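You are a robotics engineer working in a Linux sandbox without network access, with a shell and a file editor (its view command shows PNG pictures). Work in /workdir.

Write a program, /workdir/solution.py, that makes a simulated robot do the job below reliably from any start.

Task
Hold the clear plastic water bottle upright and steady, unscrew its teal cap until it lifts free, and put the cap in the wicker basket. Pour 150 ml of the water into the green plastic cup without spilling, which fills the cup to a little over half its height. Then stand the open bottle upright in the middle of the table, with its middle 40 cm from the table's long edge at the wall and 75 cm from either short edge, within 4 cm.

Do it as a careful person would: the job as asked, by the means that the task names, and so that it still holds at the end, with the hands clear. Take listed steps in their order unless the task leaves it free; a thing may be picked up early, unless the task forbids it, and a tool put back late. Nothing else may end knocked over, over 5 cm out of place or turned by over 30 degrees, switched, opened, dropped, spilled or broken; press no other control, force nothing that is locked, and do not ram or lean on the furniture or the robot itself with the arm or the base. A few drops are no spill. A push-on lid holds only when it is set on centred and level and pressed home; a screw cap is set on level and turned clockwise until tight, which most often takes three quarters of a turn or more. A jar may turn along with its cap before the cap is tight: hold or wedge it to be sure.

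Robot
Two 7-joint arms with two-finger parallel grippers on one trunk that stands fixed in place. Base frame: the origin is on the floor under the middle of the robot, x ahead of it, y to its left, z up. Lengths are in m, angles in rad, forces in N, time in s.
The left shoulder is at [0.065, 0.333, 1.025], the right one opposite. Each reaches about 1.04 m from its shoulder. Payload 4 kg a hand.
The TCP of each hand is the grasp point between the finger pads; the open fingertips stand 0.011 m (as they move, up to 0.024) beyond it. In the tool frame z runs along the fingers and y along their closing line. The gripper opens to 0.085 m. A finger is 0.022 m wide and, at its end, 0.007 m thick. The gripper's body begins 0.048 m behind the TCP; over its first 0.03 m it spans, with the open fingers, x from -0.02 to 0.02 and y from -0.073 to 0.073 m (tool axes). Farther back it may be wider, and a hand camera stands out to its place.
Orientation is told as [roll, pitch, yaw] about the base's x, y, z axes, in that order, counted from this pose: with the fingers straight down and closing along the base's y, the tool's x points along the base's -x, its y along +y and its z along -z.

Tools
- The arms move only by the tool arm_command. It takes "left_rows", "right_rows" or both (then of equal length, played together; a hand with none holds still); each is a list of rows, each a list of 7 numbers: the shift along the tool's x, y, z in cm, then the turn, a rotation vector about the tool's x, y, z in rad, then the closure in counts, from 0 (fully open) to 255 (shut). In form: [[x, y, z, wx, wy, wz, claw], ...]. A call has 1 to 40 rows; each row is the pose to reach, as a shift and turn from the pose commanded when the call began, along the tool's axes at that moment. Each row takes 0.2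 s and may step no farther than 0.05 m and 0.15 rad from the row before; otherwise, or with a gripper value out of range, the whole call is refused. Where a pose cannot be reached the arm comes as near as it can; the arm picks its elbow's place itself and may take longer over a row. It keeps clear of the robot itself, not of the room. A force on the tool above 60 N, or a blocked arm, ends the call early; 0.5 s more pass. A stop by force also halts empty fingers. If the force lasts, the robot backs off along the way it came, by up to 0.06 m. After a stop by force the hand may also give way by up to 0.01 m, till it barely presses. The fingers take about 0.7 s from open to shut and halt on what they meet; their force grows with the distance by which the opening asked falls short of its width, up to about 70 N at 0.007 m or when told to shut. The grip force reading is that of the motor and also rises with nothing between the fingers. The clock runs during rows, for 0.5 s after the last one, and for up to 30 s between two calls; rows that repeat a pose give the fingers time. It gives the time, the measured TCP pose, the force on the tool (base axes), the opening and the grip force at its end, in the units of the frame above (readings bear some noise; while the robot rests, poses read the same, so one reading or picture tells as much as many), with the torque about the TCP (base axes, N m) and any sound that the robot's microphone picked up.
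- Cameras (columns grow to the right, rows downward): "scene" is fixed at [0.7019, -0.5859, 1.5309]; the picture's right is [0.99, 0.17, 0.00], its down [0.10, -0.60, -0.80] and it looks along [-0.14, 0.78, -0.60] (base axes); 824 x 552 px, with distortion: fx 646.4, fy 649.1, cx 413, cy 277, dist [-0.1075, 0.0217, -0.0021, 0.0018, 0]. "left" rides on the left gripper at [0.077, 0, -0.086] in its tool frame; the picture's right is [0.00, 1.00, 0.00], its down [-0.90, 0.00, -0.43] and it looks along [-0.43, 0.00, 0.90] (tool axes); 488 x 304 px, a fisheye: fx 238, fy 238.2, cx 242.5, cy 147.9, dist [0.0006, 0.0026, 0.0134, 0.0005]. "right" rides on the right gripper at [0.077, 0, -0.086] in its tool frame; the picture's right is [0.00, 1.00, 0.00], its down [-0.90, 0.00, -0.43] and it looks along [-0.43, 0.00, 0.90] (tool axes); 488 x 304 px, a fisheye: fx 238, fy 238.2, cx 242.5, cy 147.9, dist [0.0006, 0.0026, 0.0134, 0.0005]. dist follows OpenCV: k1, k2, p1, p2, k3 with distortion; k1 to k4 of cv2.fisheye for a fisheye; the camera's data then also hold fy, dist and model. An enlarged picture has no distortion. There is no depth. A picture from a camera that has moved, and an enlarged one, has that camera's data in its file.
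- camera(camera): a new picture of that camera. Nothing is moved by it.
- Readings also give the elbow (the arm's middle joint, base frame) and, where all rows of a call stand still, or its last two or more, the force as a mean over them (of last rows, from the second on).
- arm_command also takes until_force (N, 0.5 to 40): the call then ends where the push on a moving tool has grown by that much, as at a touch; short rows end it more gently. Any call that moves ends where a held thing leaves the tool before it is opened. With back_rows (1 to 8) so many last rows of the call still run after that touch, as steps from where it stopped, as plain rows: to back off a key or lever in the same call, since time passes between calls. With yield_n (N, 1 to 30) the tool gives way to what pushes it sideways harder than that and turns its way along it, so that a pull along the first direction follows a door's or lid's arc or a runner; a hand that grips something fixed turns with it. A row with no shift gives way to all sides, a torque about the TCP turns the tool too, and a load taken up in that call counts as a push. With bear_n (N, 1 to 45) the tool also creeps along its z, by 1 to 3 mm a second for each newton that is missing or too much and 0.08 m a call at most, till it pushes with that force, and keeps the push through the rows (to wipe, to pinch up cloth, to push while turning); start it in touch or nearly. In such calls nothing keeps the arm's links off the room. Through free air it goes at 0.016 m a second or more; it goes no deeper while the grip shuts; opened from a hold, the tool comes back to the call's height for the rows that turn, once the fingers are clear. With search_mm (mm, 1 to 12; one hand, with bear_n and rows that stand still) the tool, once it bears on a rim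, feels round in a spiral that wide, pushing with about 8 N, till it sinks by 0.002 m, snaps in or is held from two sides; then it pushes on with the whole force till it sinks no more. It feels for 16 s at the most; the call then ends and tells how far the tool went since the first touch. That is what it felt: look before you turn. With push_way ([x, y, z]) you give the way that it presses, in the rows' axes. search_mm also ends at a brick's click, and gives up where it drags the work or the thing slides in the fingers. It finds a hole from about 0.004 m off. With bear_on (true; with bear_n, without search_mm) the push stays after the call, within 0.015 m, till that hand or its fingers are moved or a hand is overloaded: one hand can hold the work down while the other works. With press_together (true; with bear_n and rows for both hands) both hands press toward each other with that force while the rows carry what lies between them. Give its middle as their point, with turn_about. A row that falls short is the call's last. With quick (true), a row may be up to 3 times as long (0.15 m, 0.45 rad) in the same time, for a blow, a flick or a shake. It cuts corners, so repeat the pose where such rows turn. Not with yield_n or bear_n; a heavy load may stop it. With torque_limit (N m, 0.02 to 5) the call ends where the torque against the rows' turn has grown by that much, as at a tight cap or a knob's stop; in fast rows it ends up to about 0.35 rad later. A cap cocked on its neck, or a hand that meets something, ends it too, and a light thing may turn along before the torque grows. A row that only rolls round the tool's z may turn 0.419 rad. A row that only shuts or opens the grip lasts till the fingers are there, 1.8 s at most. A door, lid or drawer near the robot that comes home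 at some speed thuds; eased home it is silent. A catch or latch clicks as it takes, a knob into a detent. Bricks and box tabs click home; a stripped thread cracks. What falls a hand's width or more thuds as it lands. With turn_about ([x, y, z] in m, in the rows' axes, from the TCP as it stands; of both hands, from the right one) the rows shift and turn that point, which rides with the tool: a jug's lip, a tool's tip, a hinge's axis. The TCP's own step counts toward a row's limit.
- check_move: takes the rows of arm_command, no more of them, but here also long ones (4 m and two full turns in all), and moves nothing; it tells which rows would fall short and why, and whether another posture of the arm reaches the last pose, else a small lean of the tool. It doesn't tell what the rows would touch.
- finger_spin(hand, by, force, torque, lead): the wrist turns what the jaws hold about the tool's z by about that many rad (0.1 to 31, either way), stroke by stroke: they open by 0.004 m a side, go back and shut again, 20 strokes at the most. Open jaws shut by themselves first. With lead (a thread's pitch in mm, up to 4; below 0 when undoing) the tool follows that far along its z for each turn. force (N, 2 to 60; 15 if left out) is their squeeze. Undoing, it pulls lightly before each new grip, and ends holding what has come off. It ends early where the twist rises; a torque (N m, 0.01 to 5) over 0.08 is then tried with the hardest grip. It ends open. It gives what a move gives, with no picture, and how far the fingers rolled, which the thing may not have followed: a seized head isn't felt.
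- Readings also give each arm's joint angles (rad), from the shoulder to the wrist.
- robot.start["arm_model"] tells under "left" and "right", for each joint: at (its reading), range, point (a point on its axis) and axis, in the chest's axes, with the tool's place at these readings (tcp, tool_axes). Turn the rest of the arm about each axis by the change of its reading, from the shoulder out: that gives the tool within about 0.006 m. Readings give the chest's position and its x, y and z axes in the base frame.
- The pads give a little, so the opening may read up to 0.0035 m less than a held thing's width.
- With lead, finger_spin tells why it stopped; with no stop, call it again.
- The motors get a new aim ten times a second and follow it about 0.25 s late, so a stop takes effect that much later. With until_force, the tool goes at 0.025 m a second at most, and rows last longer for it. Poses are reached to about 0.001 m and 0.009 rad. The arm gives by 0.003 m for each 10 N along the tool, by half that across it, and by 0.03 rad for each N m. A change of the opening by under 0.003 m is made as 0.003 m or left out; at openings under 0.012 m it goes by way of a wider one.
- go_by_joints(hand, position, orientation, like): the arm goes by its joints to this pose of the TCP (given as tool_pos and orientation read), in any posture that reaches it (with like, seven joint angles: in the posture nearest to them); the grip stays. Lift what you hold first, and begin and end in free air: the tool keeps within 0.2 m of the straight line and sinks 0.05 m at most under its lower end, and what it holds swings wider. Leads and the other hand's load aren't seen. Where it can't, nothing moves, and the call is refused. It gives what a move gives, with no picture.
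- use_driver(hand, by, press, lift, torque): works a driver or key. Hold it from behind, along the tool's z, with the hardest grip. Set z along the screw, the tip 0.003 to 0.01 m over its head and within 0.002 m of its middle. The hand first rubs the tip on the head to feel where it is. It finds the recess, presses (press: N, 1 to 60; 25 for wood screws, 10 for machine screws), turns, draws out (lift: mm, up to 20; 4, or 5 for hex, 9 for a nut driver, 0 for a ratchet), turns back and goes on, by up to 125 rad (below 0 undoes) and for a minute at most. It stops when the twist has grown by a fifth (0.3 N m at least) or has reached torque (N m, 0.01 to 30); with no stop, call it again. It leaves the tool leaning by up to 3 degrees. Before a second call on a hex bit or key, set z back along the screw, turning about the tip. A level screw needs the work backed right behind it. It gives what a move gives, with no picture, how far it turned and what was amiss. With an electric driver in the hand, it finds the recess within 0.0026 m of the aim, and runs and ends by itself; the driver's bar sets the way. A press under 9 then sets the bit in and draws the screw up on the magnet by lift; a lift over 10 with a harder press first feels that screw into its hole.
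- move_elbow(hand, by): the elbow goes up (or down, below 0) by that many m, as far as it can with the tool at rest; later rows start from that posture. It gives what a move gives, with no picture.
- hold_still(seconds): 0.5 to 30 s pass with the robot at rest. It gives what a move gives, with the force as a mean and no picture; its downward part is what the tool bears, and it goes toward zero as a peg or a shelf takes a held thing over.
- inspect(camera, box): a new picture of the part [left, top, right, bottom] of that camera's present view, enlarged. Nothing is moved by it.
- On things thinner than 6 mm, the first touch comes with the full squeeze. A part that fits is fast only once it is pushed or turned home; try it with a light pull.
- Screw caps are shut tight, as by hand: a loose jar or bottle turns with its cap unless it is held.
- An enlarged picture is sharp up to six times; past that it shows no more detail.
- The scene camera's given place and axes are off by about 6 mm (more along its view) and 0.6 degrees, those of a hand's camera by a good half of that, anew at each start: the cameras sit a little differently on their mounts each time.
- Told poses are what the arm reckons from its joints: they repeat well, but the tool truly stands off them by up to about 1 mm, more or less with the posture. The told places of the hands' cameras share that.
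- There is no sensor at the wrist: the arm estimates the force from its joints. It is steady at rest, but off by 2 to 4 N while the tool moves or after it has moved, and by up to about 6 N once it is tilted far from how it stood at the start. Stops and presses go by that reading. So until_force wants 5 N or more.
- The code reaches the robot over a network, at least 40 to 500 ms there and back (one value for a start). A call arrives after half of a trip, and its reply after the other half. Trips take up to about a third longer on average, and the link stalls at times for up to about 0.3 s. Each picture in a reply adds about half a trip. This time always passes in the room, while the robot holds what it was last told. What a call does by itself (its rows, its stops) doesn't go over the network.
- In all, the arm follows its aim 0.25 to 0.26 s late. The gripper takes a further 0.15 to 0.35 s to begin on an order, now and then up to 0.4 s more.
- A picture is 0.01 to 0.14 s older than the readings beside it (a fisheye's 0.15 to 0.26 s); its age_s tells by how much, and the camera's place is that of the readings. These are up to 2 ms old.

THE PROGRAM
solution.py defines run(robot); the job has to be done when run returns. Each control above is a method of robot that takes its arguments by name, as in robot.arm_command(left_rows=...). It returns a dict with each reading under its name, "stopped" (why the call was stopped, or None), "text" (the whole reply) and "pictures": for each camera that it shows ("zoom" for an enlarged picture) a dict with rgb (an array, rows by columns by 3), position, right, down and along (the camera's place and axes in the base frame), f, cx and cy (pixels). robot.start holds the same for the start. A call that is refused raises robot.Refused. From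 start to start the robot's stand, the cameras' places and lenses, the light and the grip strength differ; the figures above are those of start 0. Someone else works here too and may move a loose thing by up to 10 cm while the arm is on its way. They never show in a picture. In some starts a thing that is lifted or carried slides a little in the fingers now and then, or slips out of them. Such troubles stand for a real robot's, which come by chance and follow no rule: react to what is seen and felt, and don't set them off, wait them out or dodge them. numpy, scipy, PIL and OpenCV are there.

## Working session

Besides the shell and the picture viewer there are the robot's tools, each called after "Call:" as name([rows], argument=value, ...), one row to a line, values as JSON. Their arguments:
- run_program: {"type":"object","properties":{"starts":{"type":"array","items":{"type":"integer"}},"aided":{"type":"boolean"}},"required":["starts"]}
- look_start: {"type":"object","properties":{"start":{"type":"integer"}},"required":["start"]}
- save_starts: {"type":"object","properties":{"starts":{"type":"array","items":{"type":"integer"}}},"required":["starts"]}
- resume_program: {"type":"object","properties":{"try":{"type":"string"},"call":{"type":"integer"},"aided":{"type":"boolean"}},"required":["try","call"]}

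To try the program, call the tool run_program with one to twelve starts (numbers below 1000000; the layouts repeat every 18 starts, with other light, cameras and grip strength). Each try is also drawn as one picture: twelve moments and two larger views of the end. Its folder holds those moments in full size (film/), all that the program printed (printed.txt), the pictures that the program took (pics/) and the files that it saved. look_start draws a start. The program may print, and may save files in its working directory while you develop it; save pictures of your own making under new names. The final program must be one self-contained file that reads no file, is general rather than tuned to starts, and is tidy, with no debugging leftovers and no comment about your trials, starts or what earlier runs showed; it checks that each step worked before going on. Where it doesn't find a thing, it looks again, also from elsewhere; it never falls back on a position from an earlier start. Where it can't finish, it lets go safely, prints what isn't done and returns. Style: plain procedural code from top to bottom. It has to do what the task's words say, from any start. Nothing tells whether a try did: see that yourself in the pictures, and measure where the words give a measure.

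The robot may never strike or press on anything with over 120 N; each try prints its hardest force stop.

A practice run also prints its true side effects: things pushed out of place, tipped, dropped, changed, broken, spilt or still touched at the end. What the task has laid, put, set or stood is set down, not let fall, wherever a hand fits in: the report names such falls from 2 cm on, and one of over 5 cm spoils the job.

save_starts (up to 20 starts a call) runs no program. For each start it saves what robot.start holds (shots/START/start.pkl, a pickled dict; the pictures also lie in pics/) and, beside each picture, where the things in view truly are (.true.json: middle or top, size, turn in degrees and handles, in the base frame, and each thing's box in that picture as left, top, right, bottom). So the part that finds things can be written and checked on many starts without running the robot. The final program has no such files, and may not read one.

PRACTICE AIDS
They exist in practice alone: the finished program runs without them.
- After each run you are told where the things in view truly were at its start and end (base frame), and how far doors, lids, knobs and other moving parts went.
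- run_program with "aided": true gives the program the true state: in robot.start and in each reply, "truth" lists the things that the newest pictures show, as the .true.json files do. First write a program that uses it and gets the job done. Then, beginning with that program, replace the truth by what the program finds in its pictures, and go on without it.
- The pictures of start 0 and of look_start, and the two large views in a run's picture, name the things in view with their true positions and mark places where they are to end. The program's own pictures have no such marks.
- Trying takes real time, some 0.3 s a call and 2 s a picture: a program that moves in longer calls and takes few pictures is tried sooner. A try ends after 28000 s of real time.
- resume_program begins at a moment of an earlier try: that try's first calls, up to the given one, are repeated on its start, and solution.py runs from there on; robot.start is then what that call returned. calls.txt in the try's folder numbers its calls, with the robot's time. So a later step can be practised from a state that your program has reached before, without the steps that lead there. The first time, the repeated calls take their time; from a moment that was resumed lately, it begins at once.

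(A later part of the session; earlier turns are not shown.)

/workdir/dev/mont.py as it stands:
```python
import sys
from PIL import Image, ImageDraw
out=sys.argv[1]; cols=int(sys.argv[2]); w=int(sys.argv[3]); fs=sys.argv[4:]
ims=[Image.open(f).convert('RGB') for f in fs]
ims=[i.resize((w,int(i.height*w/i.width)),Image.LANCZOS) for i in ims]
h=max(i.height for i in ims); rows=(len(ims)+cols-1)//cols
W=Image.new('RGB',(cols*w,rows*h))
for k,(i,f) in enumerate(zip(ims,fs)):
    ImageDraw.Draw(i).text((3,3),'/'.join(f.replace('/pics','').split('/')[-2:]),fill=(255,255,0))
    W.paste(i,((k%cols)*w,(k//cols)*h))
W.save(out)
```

Call:
run_program(starts=[0], aided=true)

```text
start 0: the program ran to its end; ended at 216 s after 137 calls; force stops 0; side effects: none; picture: runs/015_start0/film.png
truly, at the start (base frame, m): water bottle middle [0.67, 0.12, 0.906], turned -90.0 degrees; plastic cup middle [0.67, -0.08, 0.84], turned -90.0 degrees; wooden table top [0.85, 0.15, 0.79], turned -90.0 degrees; bottle cap middle [0.67, 0.12, 1.018], turned -90.0 degrees
truly, at the end (base frame, m): water bottle middle [0.847, 0.153, 0.906], turned -90.0 degrees; plastic cup middle [0.67, -0.08, 0.84], turned -90.0 degrees; wooden table top [0.85, 0.15, 0.79], turned -90.0 degrees; wicker basket middle [0.65, 0.4, 0.845], turned 0.0 degrees; bottle cap middle [1.109, 0.057, 0.975], turned -88.0 degrees; bottle cap middle [0.611, 0.399, 0.806], turned 78.0 degrees; bottle cap middle [1.111, 0.176, 0.94], turned -87.0 degrees; flip lid middle [1.085, 0.302, 0.969], turned to -0.0 degrees (shut 0.0, open 150.0); bottle cap middle [1.106, -0.059, 0.975], turned -102.0 degrees; lotion bottle middle [1.109, 0.057, 0.884], turned -88.0 degrees
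truly, parts that move: wipes lid turns from 0 (shut) to 172 (open) degrees: 163.2 at the start, 163.2 to 163.2 on the way, 163.2 at the end; flip lid turns from 0 (shut) to 150 (open) degrees: -0 at the start, -0 to -0 on the way, -0 at the end
-89.0 inR=[18.  0.  3.] cap=[0.611, 0.399, 0.806]  
  #127 water_in_cup -> 150.70195530634462 cpu=0.01
  #128 192.2 arm l n=2 p=[0.5909, -0.009, 1.0895] c=0 w=0.0848 g=0.1 F=[1.1, 1.4, 2.0] Mz=-0.17 q=[0.5, 0.4, -0.4, 1.3, 0.6, 1.0, -2.0] B=[0.704, -0.203, 0.978] tilt=0 yaw=-89.0 inR=[18.  0.  3.] cap=[0.611, 0.399, 0.806]  
  #129 195.9 arm l n=15 p=[0.4508, 0.3315, 1.2071] c=0 w=0.0848 g=0.0 F=[-0.8, -1.3, 1.9] Mz=-0.1 q=[-0.4, 0.3, -0.6, 1.1, 0.1, 1.8, -0.1] B=[0.704, -0.203, 0.978] tilt=0 yaw=-89.0 inR=[18.  0.  3.] cap=[0.611, 0.399, 0.806]  
>> stand_bottle_in_the_middle
>> carry_bottle
  #130 197.8 arm r n=6 p=[0.7011, -0.2035, 1.0332] c=76 w=0.062 g=17.7 F=[-0.4, 2.1, -4.5] Mz=-0.89 q=[0.2, 0.7, 0.1, 2.2, 0.1, -1.4, -0.1] B=[0.704, -0.203, 1.051] tilt=0 yaw=-89.0 inR=[18.  0.  3.] cap=[0.611, 0.399, 0.806]  
  #131 203.1 arm r n=23 p=[0.8415, 0.1511, 1.0351] c=76 w=0.062 g=17.1 F=[0.7, 1.0, -4.5] Mz=-0.49 q=[0.7, 1.1, 0.1, 1.1, -0.7, -0.7, 0.5] B=[0.843, 0.152, 1.048] tilt=2 yaw=-90.0 inR=[13. -0.  2.] cap=[0.611, 0.399, 0.806]  
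>> set_bottle_down
  #132 205.4 arm r n=8 p=[0.8417, 0.1511, 0.9341] c=76 w=0.062 g=17.4 F=[-0.4, 4.8, -3.3] Mz=-1.01 q=[0.7, 1.3, 0.1, 1.1, -0.6, -0.8, 0.4] B=[0.843, 0.151, 0.943] tilt=2 yaw=-90.0 inR=[9. 0. 1.] cap=[0.611, 0.399, 0.806]  
  #133 209.2 arm r n=22 p=[0.8418, 0.1515, 0.8985] c=76 w=0.062 g=16.9 F=[0.2, 3.2, -1.9] Mz=-0.67 q=[0.7, 1.3, 0.1, 1.0, -0.6, -0.9, 0.3] B=[0.843, 0.152, 0.907] tilt=2 yaw=-90.0 inR=[ 8. -0.  1.] cap=[0.611, 0.399, 0.806]  stopped in row 15 (right hand): the force on the tool changed by as much as
  #134 210.7 arm r n=2 p=[0.8417, 0.1515, 0.8985] c=0 w=0.0851 g=0.0 F=[0.37, 3.43, -1.62] Mz=-0.67 q=[0.7, 1.3, 0.1, 1.0, -0.6, -0.9, 0.3] B=[0.847, 0.153, 0.906] tilt=0 yaw=-90.0 inR=[ 7. -0.  6.] cap=[0.611, 0.399, 0.806]  
  #135 213.4 arm r n=10 p=[0.7259, 0.1206, 0.8992] c=0 w=0.0851 g=0.1 F=[0.7, 2.0, -2.1] Mz=-0.65 q=[0.8, 1.2, 0.0, 1.5, -0.6, -1.2, 0.2] B=[0.847, 0.153, 0.906] tilt=0 yaw=-90.0 inR=[  7.   0. 125.] cap=[0.611, 0.399, 0.806]  
  #136 find_bottle -> [0.8445 0.1504 0.7888] cpu=0.02
  #137 216.2 arm r n=8 p=[0.7251, 0.1203, 1.0891] c=0 w=0.0851 g=0.2 F=[-0.8, 2.8, -3.5] Mz=-0.99 q=[0.8, 0.8, 0.0, 1.6, -0.7, -0.9, 0.4] B=[0.847, 0.153, 0.906] tilt=0 yaw=-90.0 inR=[-183.    0.  126.] cap=[0.611, 0.399, 0.806]  
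END {'table': array([0.842 , 0.1504, 0.7888]), 'bottle': array([0.8445, 0.1504, 0.7888]), 'cup': array([ 0.6688, -0.0826,  0.7888]), 'poured': 150.70195530634462}
```

```bash
cd /workdir; cut -c1-200 runs/015_start0/printed.txt | sed -n '/>> stow_cap/,/#128/p' | sed -E 's/ Mz=[-0-9.]+//; s/ cap=.*//'
```

```text
>> stow_cap
  #49 93.7 arm l n=10 p=[0.6029, 0.3908, 1.085] c=255 w=0.0323 g=67.6 F=[0.7, -0.2, 2.2] q=[-0.4, 0.7, -0.7, 0.9, 0.4, 1.7, -0.1] B=[0.617, 0.14, 0.907] tilt=0 yaw=-89.0 inR=[18.  0.  3.] cap
  #50 find_basket -> [0.652  0.4004 0.7888 0.    ] cpu=0.20
  #51 95.9 arm l n=5 p=[0.6126, 0.3997, 0.9586] c=255 w=0.0323 g=67.8 F=[-0.5, -0.2, 2.1] q=[-0.4, 0.7, -0.6, 1.2, 0.4, 1.3, -0.2] B=[0.617, 0.14, 0.907] tilt=0 yaw=-89.0 inR=[18.  0.  3.]
  #52 find_basket -> [0.652  0.4004 0.7888 0.    ] cpu=0.23
  #53 99.0 arm l n=9 p=[0.6122, 0.4, 0.8491] c=255 w=0.0323 g=65.5 F=[2.0, -0.5, 3.2] q=[-0.4, 0.9, -0.6, 1.4, 0.5, 1.1, -0.2] B=[0.617, 0.14, 0.907] tilt=0 yaw=-89.0 inR=[18.  0.  3.]
  #54 101.5 arm l n=17 p=[0.6124, 0.3991, 0.8313] c=255 w=0.0323 g=65.4 F=[1.1, 0.5, 1.8] q=[-0.4, 0.9, -0.6, 1.4, 0.5, 1.0, -0.2] B=[0.617, 0.14, 0.907] tilt=0 yaw=-89.0 inR=[18.  0.  3.] cap
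  #55 103.2 arm l n=2 p=[0.6124, 0.3991, 0.8313] c=110 w=0.0488 g=0.1 F=[1.34, 0.52, 1.61] q=[-0.4, 0.9, -0.6, 1.4, 0.5, 1.0, -0.2] B=[0.617, 0.14, 0.907] tilt=0 yaw=-89.0 inR=[18.  0.  3.] ca
  #56 105.1 arm l n=6 p=[0.6126, 0.3992, 0.9684] c=110 w=0.0488 g=0.0 F=[2.0, -0.5, 1.3] q=[-0.4, 0.7, -0.6, 1.2, 0.4, 1.4, -0.2] B=[0.617, 0.14, 0.907] tilt=0 yaw=-89.0 inR=[18.  0.  3.]
  #57 106.8 arm l n=2 p=[0.6124, 0.3997, 0.9685] c=0 w=0.0848 g=0.1 F=[2.04, -0.51, 1.32] q=[-0.4, 0.7, -0.6, 1.2, 0.4, 1.4, -0.2] B=[0.617, 0.14, 0.907] tilt=0 yaw=-89.0 inR=[18.  0.  3.] cap
  #58 find_cap -> [0.6076 0.3987 0.7888] cpu=0.02
>> pour
>> line_up_with_cup
  #59 109.0 arm l n=5 p=[0.612, 0.3989, 1.0888] c=0 w=0.0848 g=0.1 F=[0.9, -0.7, 0.9] q=[-0.4, 0.7, -0.6, 0.8, 0.4, 1.7, -0.1] B=[0.617, 0.14, 0.907] tilt=0 yaw=-89.0 inR=[18.  0.  3.]
  #60 111.3 arm l n=8 p=[0.4503, 0.3288, 1.2087] c=0 w=0.0848 g=0.0 F=[1.2, -0.5, 1.9] q=[-0.5, 0.3, -0.7, 1.1, 0.2, 1.8, -0.2] B=[0.617, 0.14, 0.907] tilt=0 yaw=-89.0 inR=[18.  0.  3.]
>> carry_bottle
  #61 114.2 arm r n=11 p=[0.6146, 0.1394, 1.0332] c=76 w=0.062 g=17.8 F=[0.6, 4.0, -5.0] q=[0.9, 0.8, -0.1, 1.8, -0.8, -1.3, 0.4] B=[0.617, 0.14, 1.051] tilt=0 yaw=-89.0 inR=[18.  0.  2.]
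  #62 119.5 arm r n=22 p=[0.6998, -0.2005, 1.0401] c=76 w=0.062 g=17.8 F=[-0.2, 3.6, -6.0] q=[0.2, 0.7, 0.1, 2.2, 0.1, -1.3, -0.1] B=[0.703, -0.2, 1.058] tilt=0 yaw=-89.0 inR=[18.  0.  3.] ca
  #63 122.8 arm l n=13 p=[0.5517, 0.061, 1.1196] c=0 w=0.0848 g=0.1 F=[0.6, -1.2, 4.5] q=[0.3, 0.3, -0.4, 1.5, 0.5, 0.9, -1.8] B=[0.703, -0.199, 1.058] tilt=0 yaw=-89.0 inR=[18. -0.  3.]
  #64 124.3 arm l n=4 p=[0.5912, -0.0087, 1.06] c=0 w=0.0848 g=0.1 F=[-0.7, 0.0, 2.3] q=[0.5, 0.5, -0.4, 1.4, 0.6, 0.9, -2.0] B=[0.703, -0.2, 1.058] tilt=0 yaw=-89.0 inR=[18.  1.  3.]
  #65 find_cup -> [ 0.6695 -0.0796  0.7955] cpu=0.02
  #66 fit_rim -> (array([ 0.6688, -0.0826,  0.8902]), np.float64(0.95)) cpu=0.02
  #67 127.2 arm r n=7 p=[0.7019, -0.2022, 0.9584] c=76 w=0.062 g=18.2 F=[1.9, 2.2, -4.4] q=[0.2, 0.9, 0.1, 2.2, 0.1, -1.6, -0.1] B=[0.705, -0.202, 0.976] tilt=0 yaw=-89.0 inR=[18.  1.  3.] ca
  #68 132.8 arm r n=24 p=[0.7012, -0.2038, 0.9591] c=76 w=0.062 g=18.1 F=[0.4, 2.5, -5.6] q=[0.5, 1.0, 0.5, 2.2, 0.1, -1.6, 0.7] B=[0.7, -0.188, 0.967] tilt=62 yaw=-103.0 inR=[17. -0.  3.] cap
  #69 fit_ring -> (array([ 0.114 , -0.    ,  0.0024]), np.float32(0.15741955)) cpu=0.02
  #70 135.2 arm r n=7 p=[0.6981, -0.2014, 0.9075] c=76 w=0.062 g=18.3 F=[1.3, 2.7, -3.9] q=[0.5, 1.2, 0.5, 2.2, -0.0, -1.7, 0.8] B=[0.697, -0.184, 0.914] tilt=70 yaw=-112.0 inR=[18.  0.  3.] 
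  #71 fit_ring -> (array([0.1149, 0.    , 0.0017]), np.float32(0.2208581)) cpu=0.02
  #71 fit_rim -> (array([ 0.6693, -0.0829,  0.8892]), np.float64(1.0)) cpu=0.01
  #72 137.3 arm r n=5 p=[0.6994, -0.2037, 0.8992] c=76 w=0.062 g=18.5 F=[0.5, 2.8, -4.0] q=[0.5, 1.2, 0.5, 2.2, -0.0, -1.7, 0.8] B=[0.698, -0.186, 0.904] tilt=75 yaw=-120.0 inR=[18.  0.  3.] 
  #73 water_in_cup -> 0.0 cpu=0.01
  #74 138.5 arm r n=1 p=[0.6996, -0.2042, 0.8969] c=76 w=0.062 g=18.8 F=[2.9, 1.3, -3.6] q=[0.5, 1.2, 0.5, 2.1, -0.0, -1.7, 0.9] B=[0.698, -0.187, 0.901] tilt=76 yaw=-122.0 inR=[18. -0.  3.] 
  #75 water_in_cup -> 0.0 cpu=0.01
  #76 139.7 arm r n=1 p=[0.6994, -0.204, 0.8986] c=76 w=0.062 g=18.7 F=[0.6, 2.5, -4.3] q=[0.5, 1.2, 0.5, 2.2, -0.0, -1.7, 0.9] B=[0.698, -0.186, 0.902] tilt=77 yaw=-124.0 inR=[18. -1.  3.] c
  #77 water_in_cup -> 0.0 cpu=0.01
  #78 141.0 arm r n=1 p=[0.6993, -0.2054, 0.8997] c=76 w=0.062 g=18.4 F=[1.5, 2.6, -5.8] q=[0.5, 1.2, 0.5, 2.2, -0.0, -1.7, 0.9] B=[0.698, -0.188, 0.903] tilt=78 yaw=-126.0 inR=[17. -0.  3.] 
  #79 water_in_cup -> 0.0 cpu=0.01
  #80 142.2 arm r n=1 p=[0.701, -0.2055, 0.9012] c=76 w=0.062 g=18.6 F=[0.4, 3.0, -5.5] q=[0.5, 1.2, 0.5, 2.2, -0.0, -1.7, 0.9] B=[0.699, -0.188, 0.904] tilt=79 yaw=-128.0 inR=[18. -1.  3.] c
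  #81 water_in_cup -> 0.0 cpu=0.01
  #82 143.5 arm r n=1 p=[0.6993, -0.2046, 0.9023] c=76 w=0.062 g=18.4 F=[-0.3, 2.0, -4.0] q=[0.5, 1.2, 0.5, 2.2, -0.1, -1.7, 0.9] B=[0.698, -0.187, 0.905] tilt=80 yaw=-132.0 inR=[18. -0.  3.]
  #83 water_in_cup -> 0.0 cpu=0.01
  #84 144.7 arm r n=1 p=[0.7007, -0.206, 0.9045] c=76 w=0.062 g=18.9 F=[0.5, 4.8, -5.4] q=[0.5, 1.2, 0.5, 2.2, -0.0, -1.7, 0.9] B=[0.699, -0.188, 0.907] tilt=81 yaw=-134.0 inR=[18. -0.  3.] ca
  #85 water_in_cup -> 0.0 cpu=0.01
  #86 145.9 arm r n=1 p=[0.6999, -0.2047, 0.9057] c=76 w=0.062 g=18.5 F=[0.6, 2.3, -5.5] q=[0.5, 1.2, 0.6, 2.2, -0.0, -1.7, 0.9] B=[0.698, -0.187, 0.908] tilt=82 yaw=-136.0 inR=[18. -0.  3.] 
  #87 water_in_cup -> 0.0 cpu=0.01
  #88 147.2 arm r n=1 p=[0.7001, -0.2056, 0.9067] c=76 w=0.062 g=18.8 F=[-0.6, 2.5, -6.0] q=[0.5, 1.2, 0.6, 2.2, -0.0, -1.7, 0.9] B=[0.698, -0.188, 0.909] tilt=83 yaw=-140.0 inR=[18.  0.  3.]
  #89 water_in_cup -> 0.0 cpu=0.01
  #90 148.4 arm r n=1 p=[0.7, -0.206, 0.9085] c=76 w=0.062 g=18.8 F=[0.9, 2.3, -5.7] q=[0.6, 1.2, 0.6, 2.2, -0.0, -1.7, 0.9] B=[0.698, -0.188, 0.91] tilt=84 yaw=-143.0 inR=[18. -0.  3.]
  #91 water_in_cup -> 0.0 cpu=0.01
  #92 149.6 arm r n=1 p=[0.6995, -0.2053, 0.9104] c=76 w=0.062 g=18.1 F=[0.9, 2.4, -4.7] q=[0.6, 1.2, 0.6, 2.2, -0.0, -1.7, 1.0] B=[0.698, -0.187, 0.912] tilt=85 yaw=-147.0 inR=[18.  0.  3.] 
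  #93 water_in_cup -> 0.0 cpu=0.01
  #94 150.8 arm r n=1 p=[0.7007, -0.2057, 0.9119] c=76 w=0.062 g=18.1 F=[-0.4, 2.2, -4.8] q=[0.6, 1.2, 0.6, 2.2, -0.0, -1.7, 1.0] B=[0.699, -0.188, 0.913] tilt=86 yaw=-149.0 inR=[18. -0.  3.]
  #95 water_in_cup -> 0.0 cpu=0.01
  #96 152.1 arm r n=1 p=[0.6993, -0.2057, 0.9132] c=76 w=0.062 g=18.3 F=[0.3, 3.0, -5.6] q=[0.6, 1.2, 0.6, 2.2, -0.0, -1.7, 1.0] B=[0.697, -0.188, 0.914] tilt=87 yaw=-154.0 inR=[18. -0.  2.] c
  #97 water_in_cup -> 10.927588168491466 cpu=0.01
  #98 153.3 arm r n=1 p=[0.7003, -0.2054, 0.9134] c=76 w=0.062 g=18.0 F=[0.5, 3.1, -4.4] q=[0.6, 1.2, 0.6, 2.2, -0.0, -1.7, 1.0] B=[0.699, -0.187, 0.914] tilt=88 yaw=-156.0 inR=[18. -0.  4.] 
  #99 water_in_cup -> 27.96869300772981 cpu=0.01
  #100 154.5 arm r n=1 p=[0.7003, -0.2055, 0.9156] c=76 w=0.062 g=17.7 F=[0.3, 2.0, -5.4] q=[0.6, 1.2, 0.6, 2.2, -0.0, -1.7, 1.0] B=[0.699, -0.187, 0.916] tilt=88 yaw=-158.0 inR=[18. -0.  4.]
  #101 water_in_cup -> 31.863038783549044 cpu=0.01
  #102 155.8 arm r n=1 p=[0.6994, -0.2058, 0.9167] c=76 w=0.062 g=18.4 F=[1.4, 3.0, -4.7] q=[0.6, 1.2, 0.6, 2.2, -0.0, -1.7, 1.0] B=[0.698, -0.188, 0.917] tilt=89 yaw=-161.0 inR=[18.  0.  3.]
  #103 water_in_cup -> 42.2741368787384 cpu=0.01
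  #104 157.0 arm r n=1 p=[0.6998, -0.2047, 0.9172] c=76 w=0.062 g=18.5 F=[0.9, 3.0, -4.7] q=[0.6, 1.2, 0.6, 2.2, -0.0, -1.7, 1.0] B=[0.698, -0.187, 0.917] tilt=90 yaw=-165.0 inR=[18. -0.  3.] 
  #105 water_in_cup -> 56.06555896430084 cpu=0.01
  #106 158.2 arm r n=1 p=[0.7002, -0.2053, 0.9191] c=76 w=0.062 g=18.1 F=[-0.6, 2.5, -5.7] q=[0.6, 1.2, 0.6, 2.2, -0.0, -1.7, 1.0] B=[0.698, -0.187, 0.919] tilt=90 yaw=-166.0 inR=[18.  0.  3.
  #107 water_in_cup -> 71.39508838737358 cpu=0.01
  #108 159.5 arm r n=1 p=[0.7003, -0.205, 0.9199] c=76 w=0.062 g=18.3 F=[0.5, 2.5, -4.3] q=[0.6, 1.2, 0.6, 2.2, -0.0, -1.7, 1.0] B=[0.699, -0.187, 0.919] tilt=91 yaw=-169.0 inR=[18. -1.  3.] 
  #109 water_in_cup -> 85.60122972194205 cpu=0.01
  #110 160.7 arm r n=1 p=[0.6989, -0.2041, 0.9217] c=76 w=0.062 g=18.2 F=[0.4, 3.7, -3.9] q=[0.6, 1.2, 0.6, 2.2, -0.0, -1.7, 1.0] B=[0.697, -0.186, 0.921] tilt=92 yaw=-173.0 inR=[18. -0.  3.]
  #111 water_in_cup -> 100.2516778570299 cpu=0.01
  #112 161.9 arm r n=1 p=[0.7004, -0.2051, 0.9224] c=76 w=0.062 g=17.8 F=[1.4, 1.8, -3.9] q=[0.6, 1.2, 0.6, 2.2, -0.0, -1.7, 1.0] B=[0.699, -0.187, 0.922] tilt=92 yaw=-172.0 inR=[18.  0.  3.] 
  #113 water_in_cup -> 117.71707561294514 cpu=0.01
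  #114 163.2 arm r n=1 p=[0.6992, -0.204, 0.9233] c=76 w=0.062 g=18.0 F=[-0.9, 3.1, -3.8] q=[0.6, 1.2, 0.6, 2.2, -0.0, -1.7, 1.0] B=[0.698, -0.186, 0.922] tilt=92 yaw=-174.0 inR=[18. -1.  3.]
  #115 water_in_cup -> 129.09393078874612 cpu=0.01
  #116 164.8 arm r n=3 p=[0.7006, -0.2059, 0.9098] c=76 w=0.062 g=17.5 F=[1.5, 2.5, -3.6] q=[0.6, 1.2, 0.6, 2.2, -0.0, -1.7, 1.0] B=[0.699, -0.188, 0.911] tilt=85 yaw=-146.0 inR=[18. -0.  3.]
  #117 168.5 hol r n=0 p=[0.7005, -0.2057, 0.9101] c=76 w=0.062 g=18.4 F=[1.45, 2.61, -3.49] q=[0.6, 1.2, 0.6, 2.2, -0.0, -1.7, 1.0] B=[0.699, -0.188, 0.912] tilt=85 yaw=-147.0 inR=[18.  0.  
  #118 water_in_cup -> 141.95676882351563 cpu=0.01
  #119 171.3 arm r n=9 p=[0.6998, -0.2051, 0.9237] c=76 w=0.062 g=17.5 F=[0.4, 1.9, -4.66] q=[0.6, 1.2, 0.6, 2.2, -0.0, -1.7, 1.0] B=[0.698, -0.187, 0.923] tilt=93 yaw=-175.0 inR=[18.  0.  3.
  #120 172.6 arm r n=3 p=[0.7, -0.2057, 0.9109] c=76 w=0.062 g=17.5 F=[0.6, 1.9, -3.5] q=[0.6, 1.2, 0.6, 2.2, -0.0, -1.7, 1.0] B=[0.698, -0.188, 0.912] tilt=85 yaw=-148.0 inR=[18. -0.  3.] ca
  #121 176.3 hol r n=0 p=[0.7, -0.2056, 0.9105] c=76 w=0.062 g=17.6 F=[0.83, 2.28, -3.86] q=[0.6, 1.2, 0.6, 2.2, -0.0, -1.7, 1.0] B=[0.698, -0.187, 0.912] tilt=86 yaw=-148.0 inR=[19.  0.  3.]
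  #122 water_in_cup -> 151.96244397632478 cpu=0.01
  #123 178.9 arm r n=8 p=[0.699, -0.2008, 0.907] c=76 w=0.062 g=17.7 F=[-0.5, 3.0, -4.0] q=[0.5, 1.1, 0.5, 2.2, -0.0, -1.7, 0.8] B=[0.698, -0.184, 0.913] tilt=70 yaw=-112.0 inR=[18. -0.  3.] 
  #124 181.7 hol r n=0 p=[0.6991, -0.201, 0.9071] c=76 w=0.062 g=17.6 F=[-0.83, 2.68, -4.52] q=[0.5, 1.1, 0.5, 2.2, -0.0, -1.7, 0.8] B=[0.698, -0.184, 0.913] tilt=70 yaw=-112.0 inR=[18. -0.  
>> stand_upright
  #125 184.5 arm r n=7 p=[0.7006, -0.2037, 0.9575] c=76 w=0.062 g=17.6 F=[-0.5, 3.0, -4.7] q=[0.5, 1.0, 0.5, 2.2, 0.0, -1.6, 0.7] B=[0.699, -0.187, 0.966] tilt=62 yaw=-104.0 inR=[19. -0.  3.]
  #126 190.8 arm r n=24 p=[0.701, -0.2034, 0.9602] c=76 w=0.062 g=17.8 F=[-1.0, 2.2, -3.6] q=[0.2, 0.9, 0.1, 2.2, 0.1, -1.6, -0.1] B=[0.704, -0.203, 0.978] tilt=0 yaw=-89.0 inR=[18.  0.  3.] 
  #127 water_in_cup -> 150.70195530634462 cpu=0.01
  #128 192.2 arm l n=2 p=[0.5909, -0.009, 1.0895] c=0 w=0.0848 g=0.1 F=[1.1, 1.4, 2.0] q=[0.5, 0.4, -0.4, 1.3, 0.6, 1.0, -2.0] B=[0.704, -0.203, 0.978] tilt=0 yaw=-89.0 inR=[18.  0.  3.]
```

View /workdir/runs/015_start0/film.png

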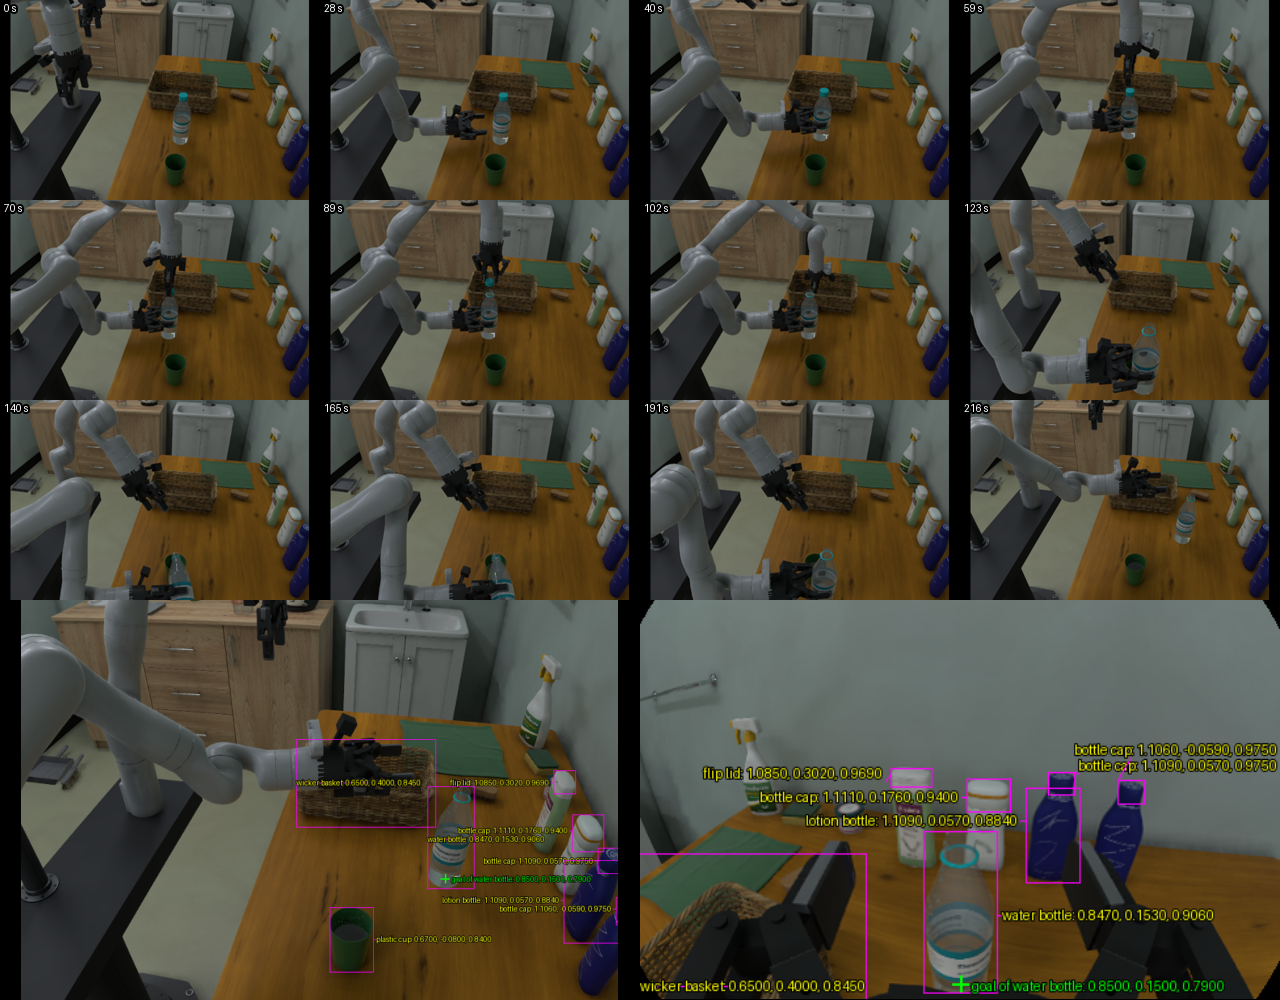

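```bash
cd /workdir; Z=($(ls runs/015_start0/pics/*zoom.png)); echo ${#Z[@]}; python3 dev/mont.py /tmp/m.png 4 380 ${Z[2]} ${Z[3]} ${Z[4]} ${Z[15]} ${Z[16]} ${Z[17]} ${Z[18]} ${Z[20]} ${Z[23]} ${Z[26]} ${Z[28]} ${Z[29]}; grep -n "^5[0-9] \|^7[0-9] " runs/015_start0/calls.txt | head -0; grep "#54" runs/015_start0/printed.txt
```

```text
30
  #54 101.5 arm l n=17 p=[0.6124, 0.3991, 0.8313] c=255 w=0.0323 g=65.4 F=[1.1, 0.5, 1.8] Mz=0.08 q=[-0.4, 0.9, -0.6, 1.4, 0.5, 1.0, -0.2] B=[0.617, 0.14, 0.907] tilt=0 yaw=-89.0 inR=[18.  0.  3.] cap=[0.611, 0.399, 0.806]  stopped in row 9 (left hand): the force on the tool changed by as much as w
```

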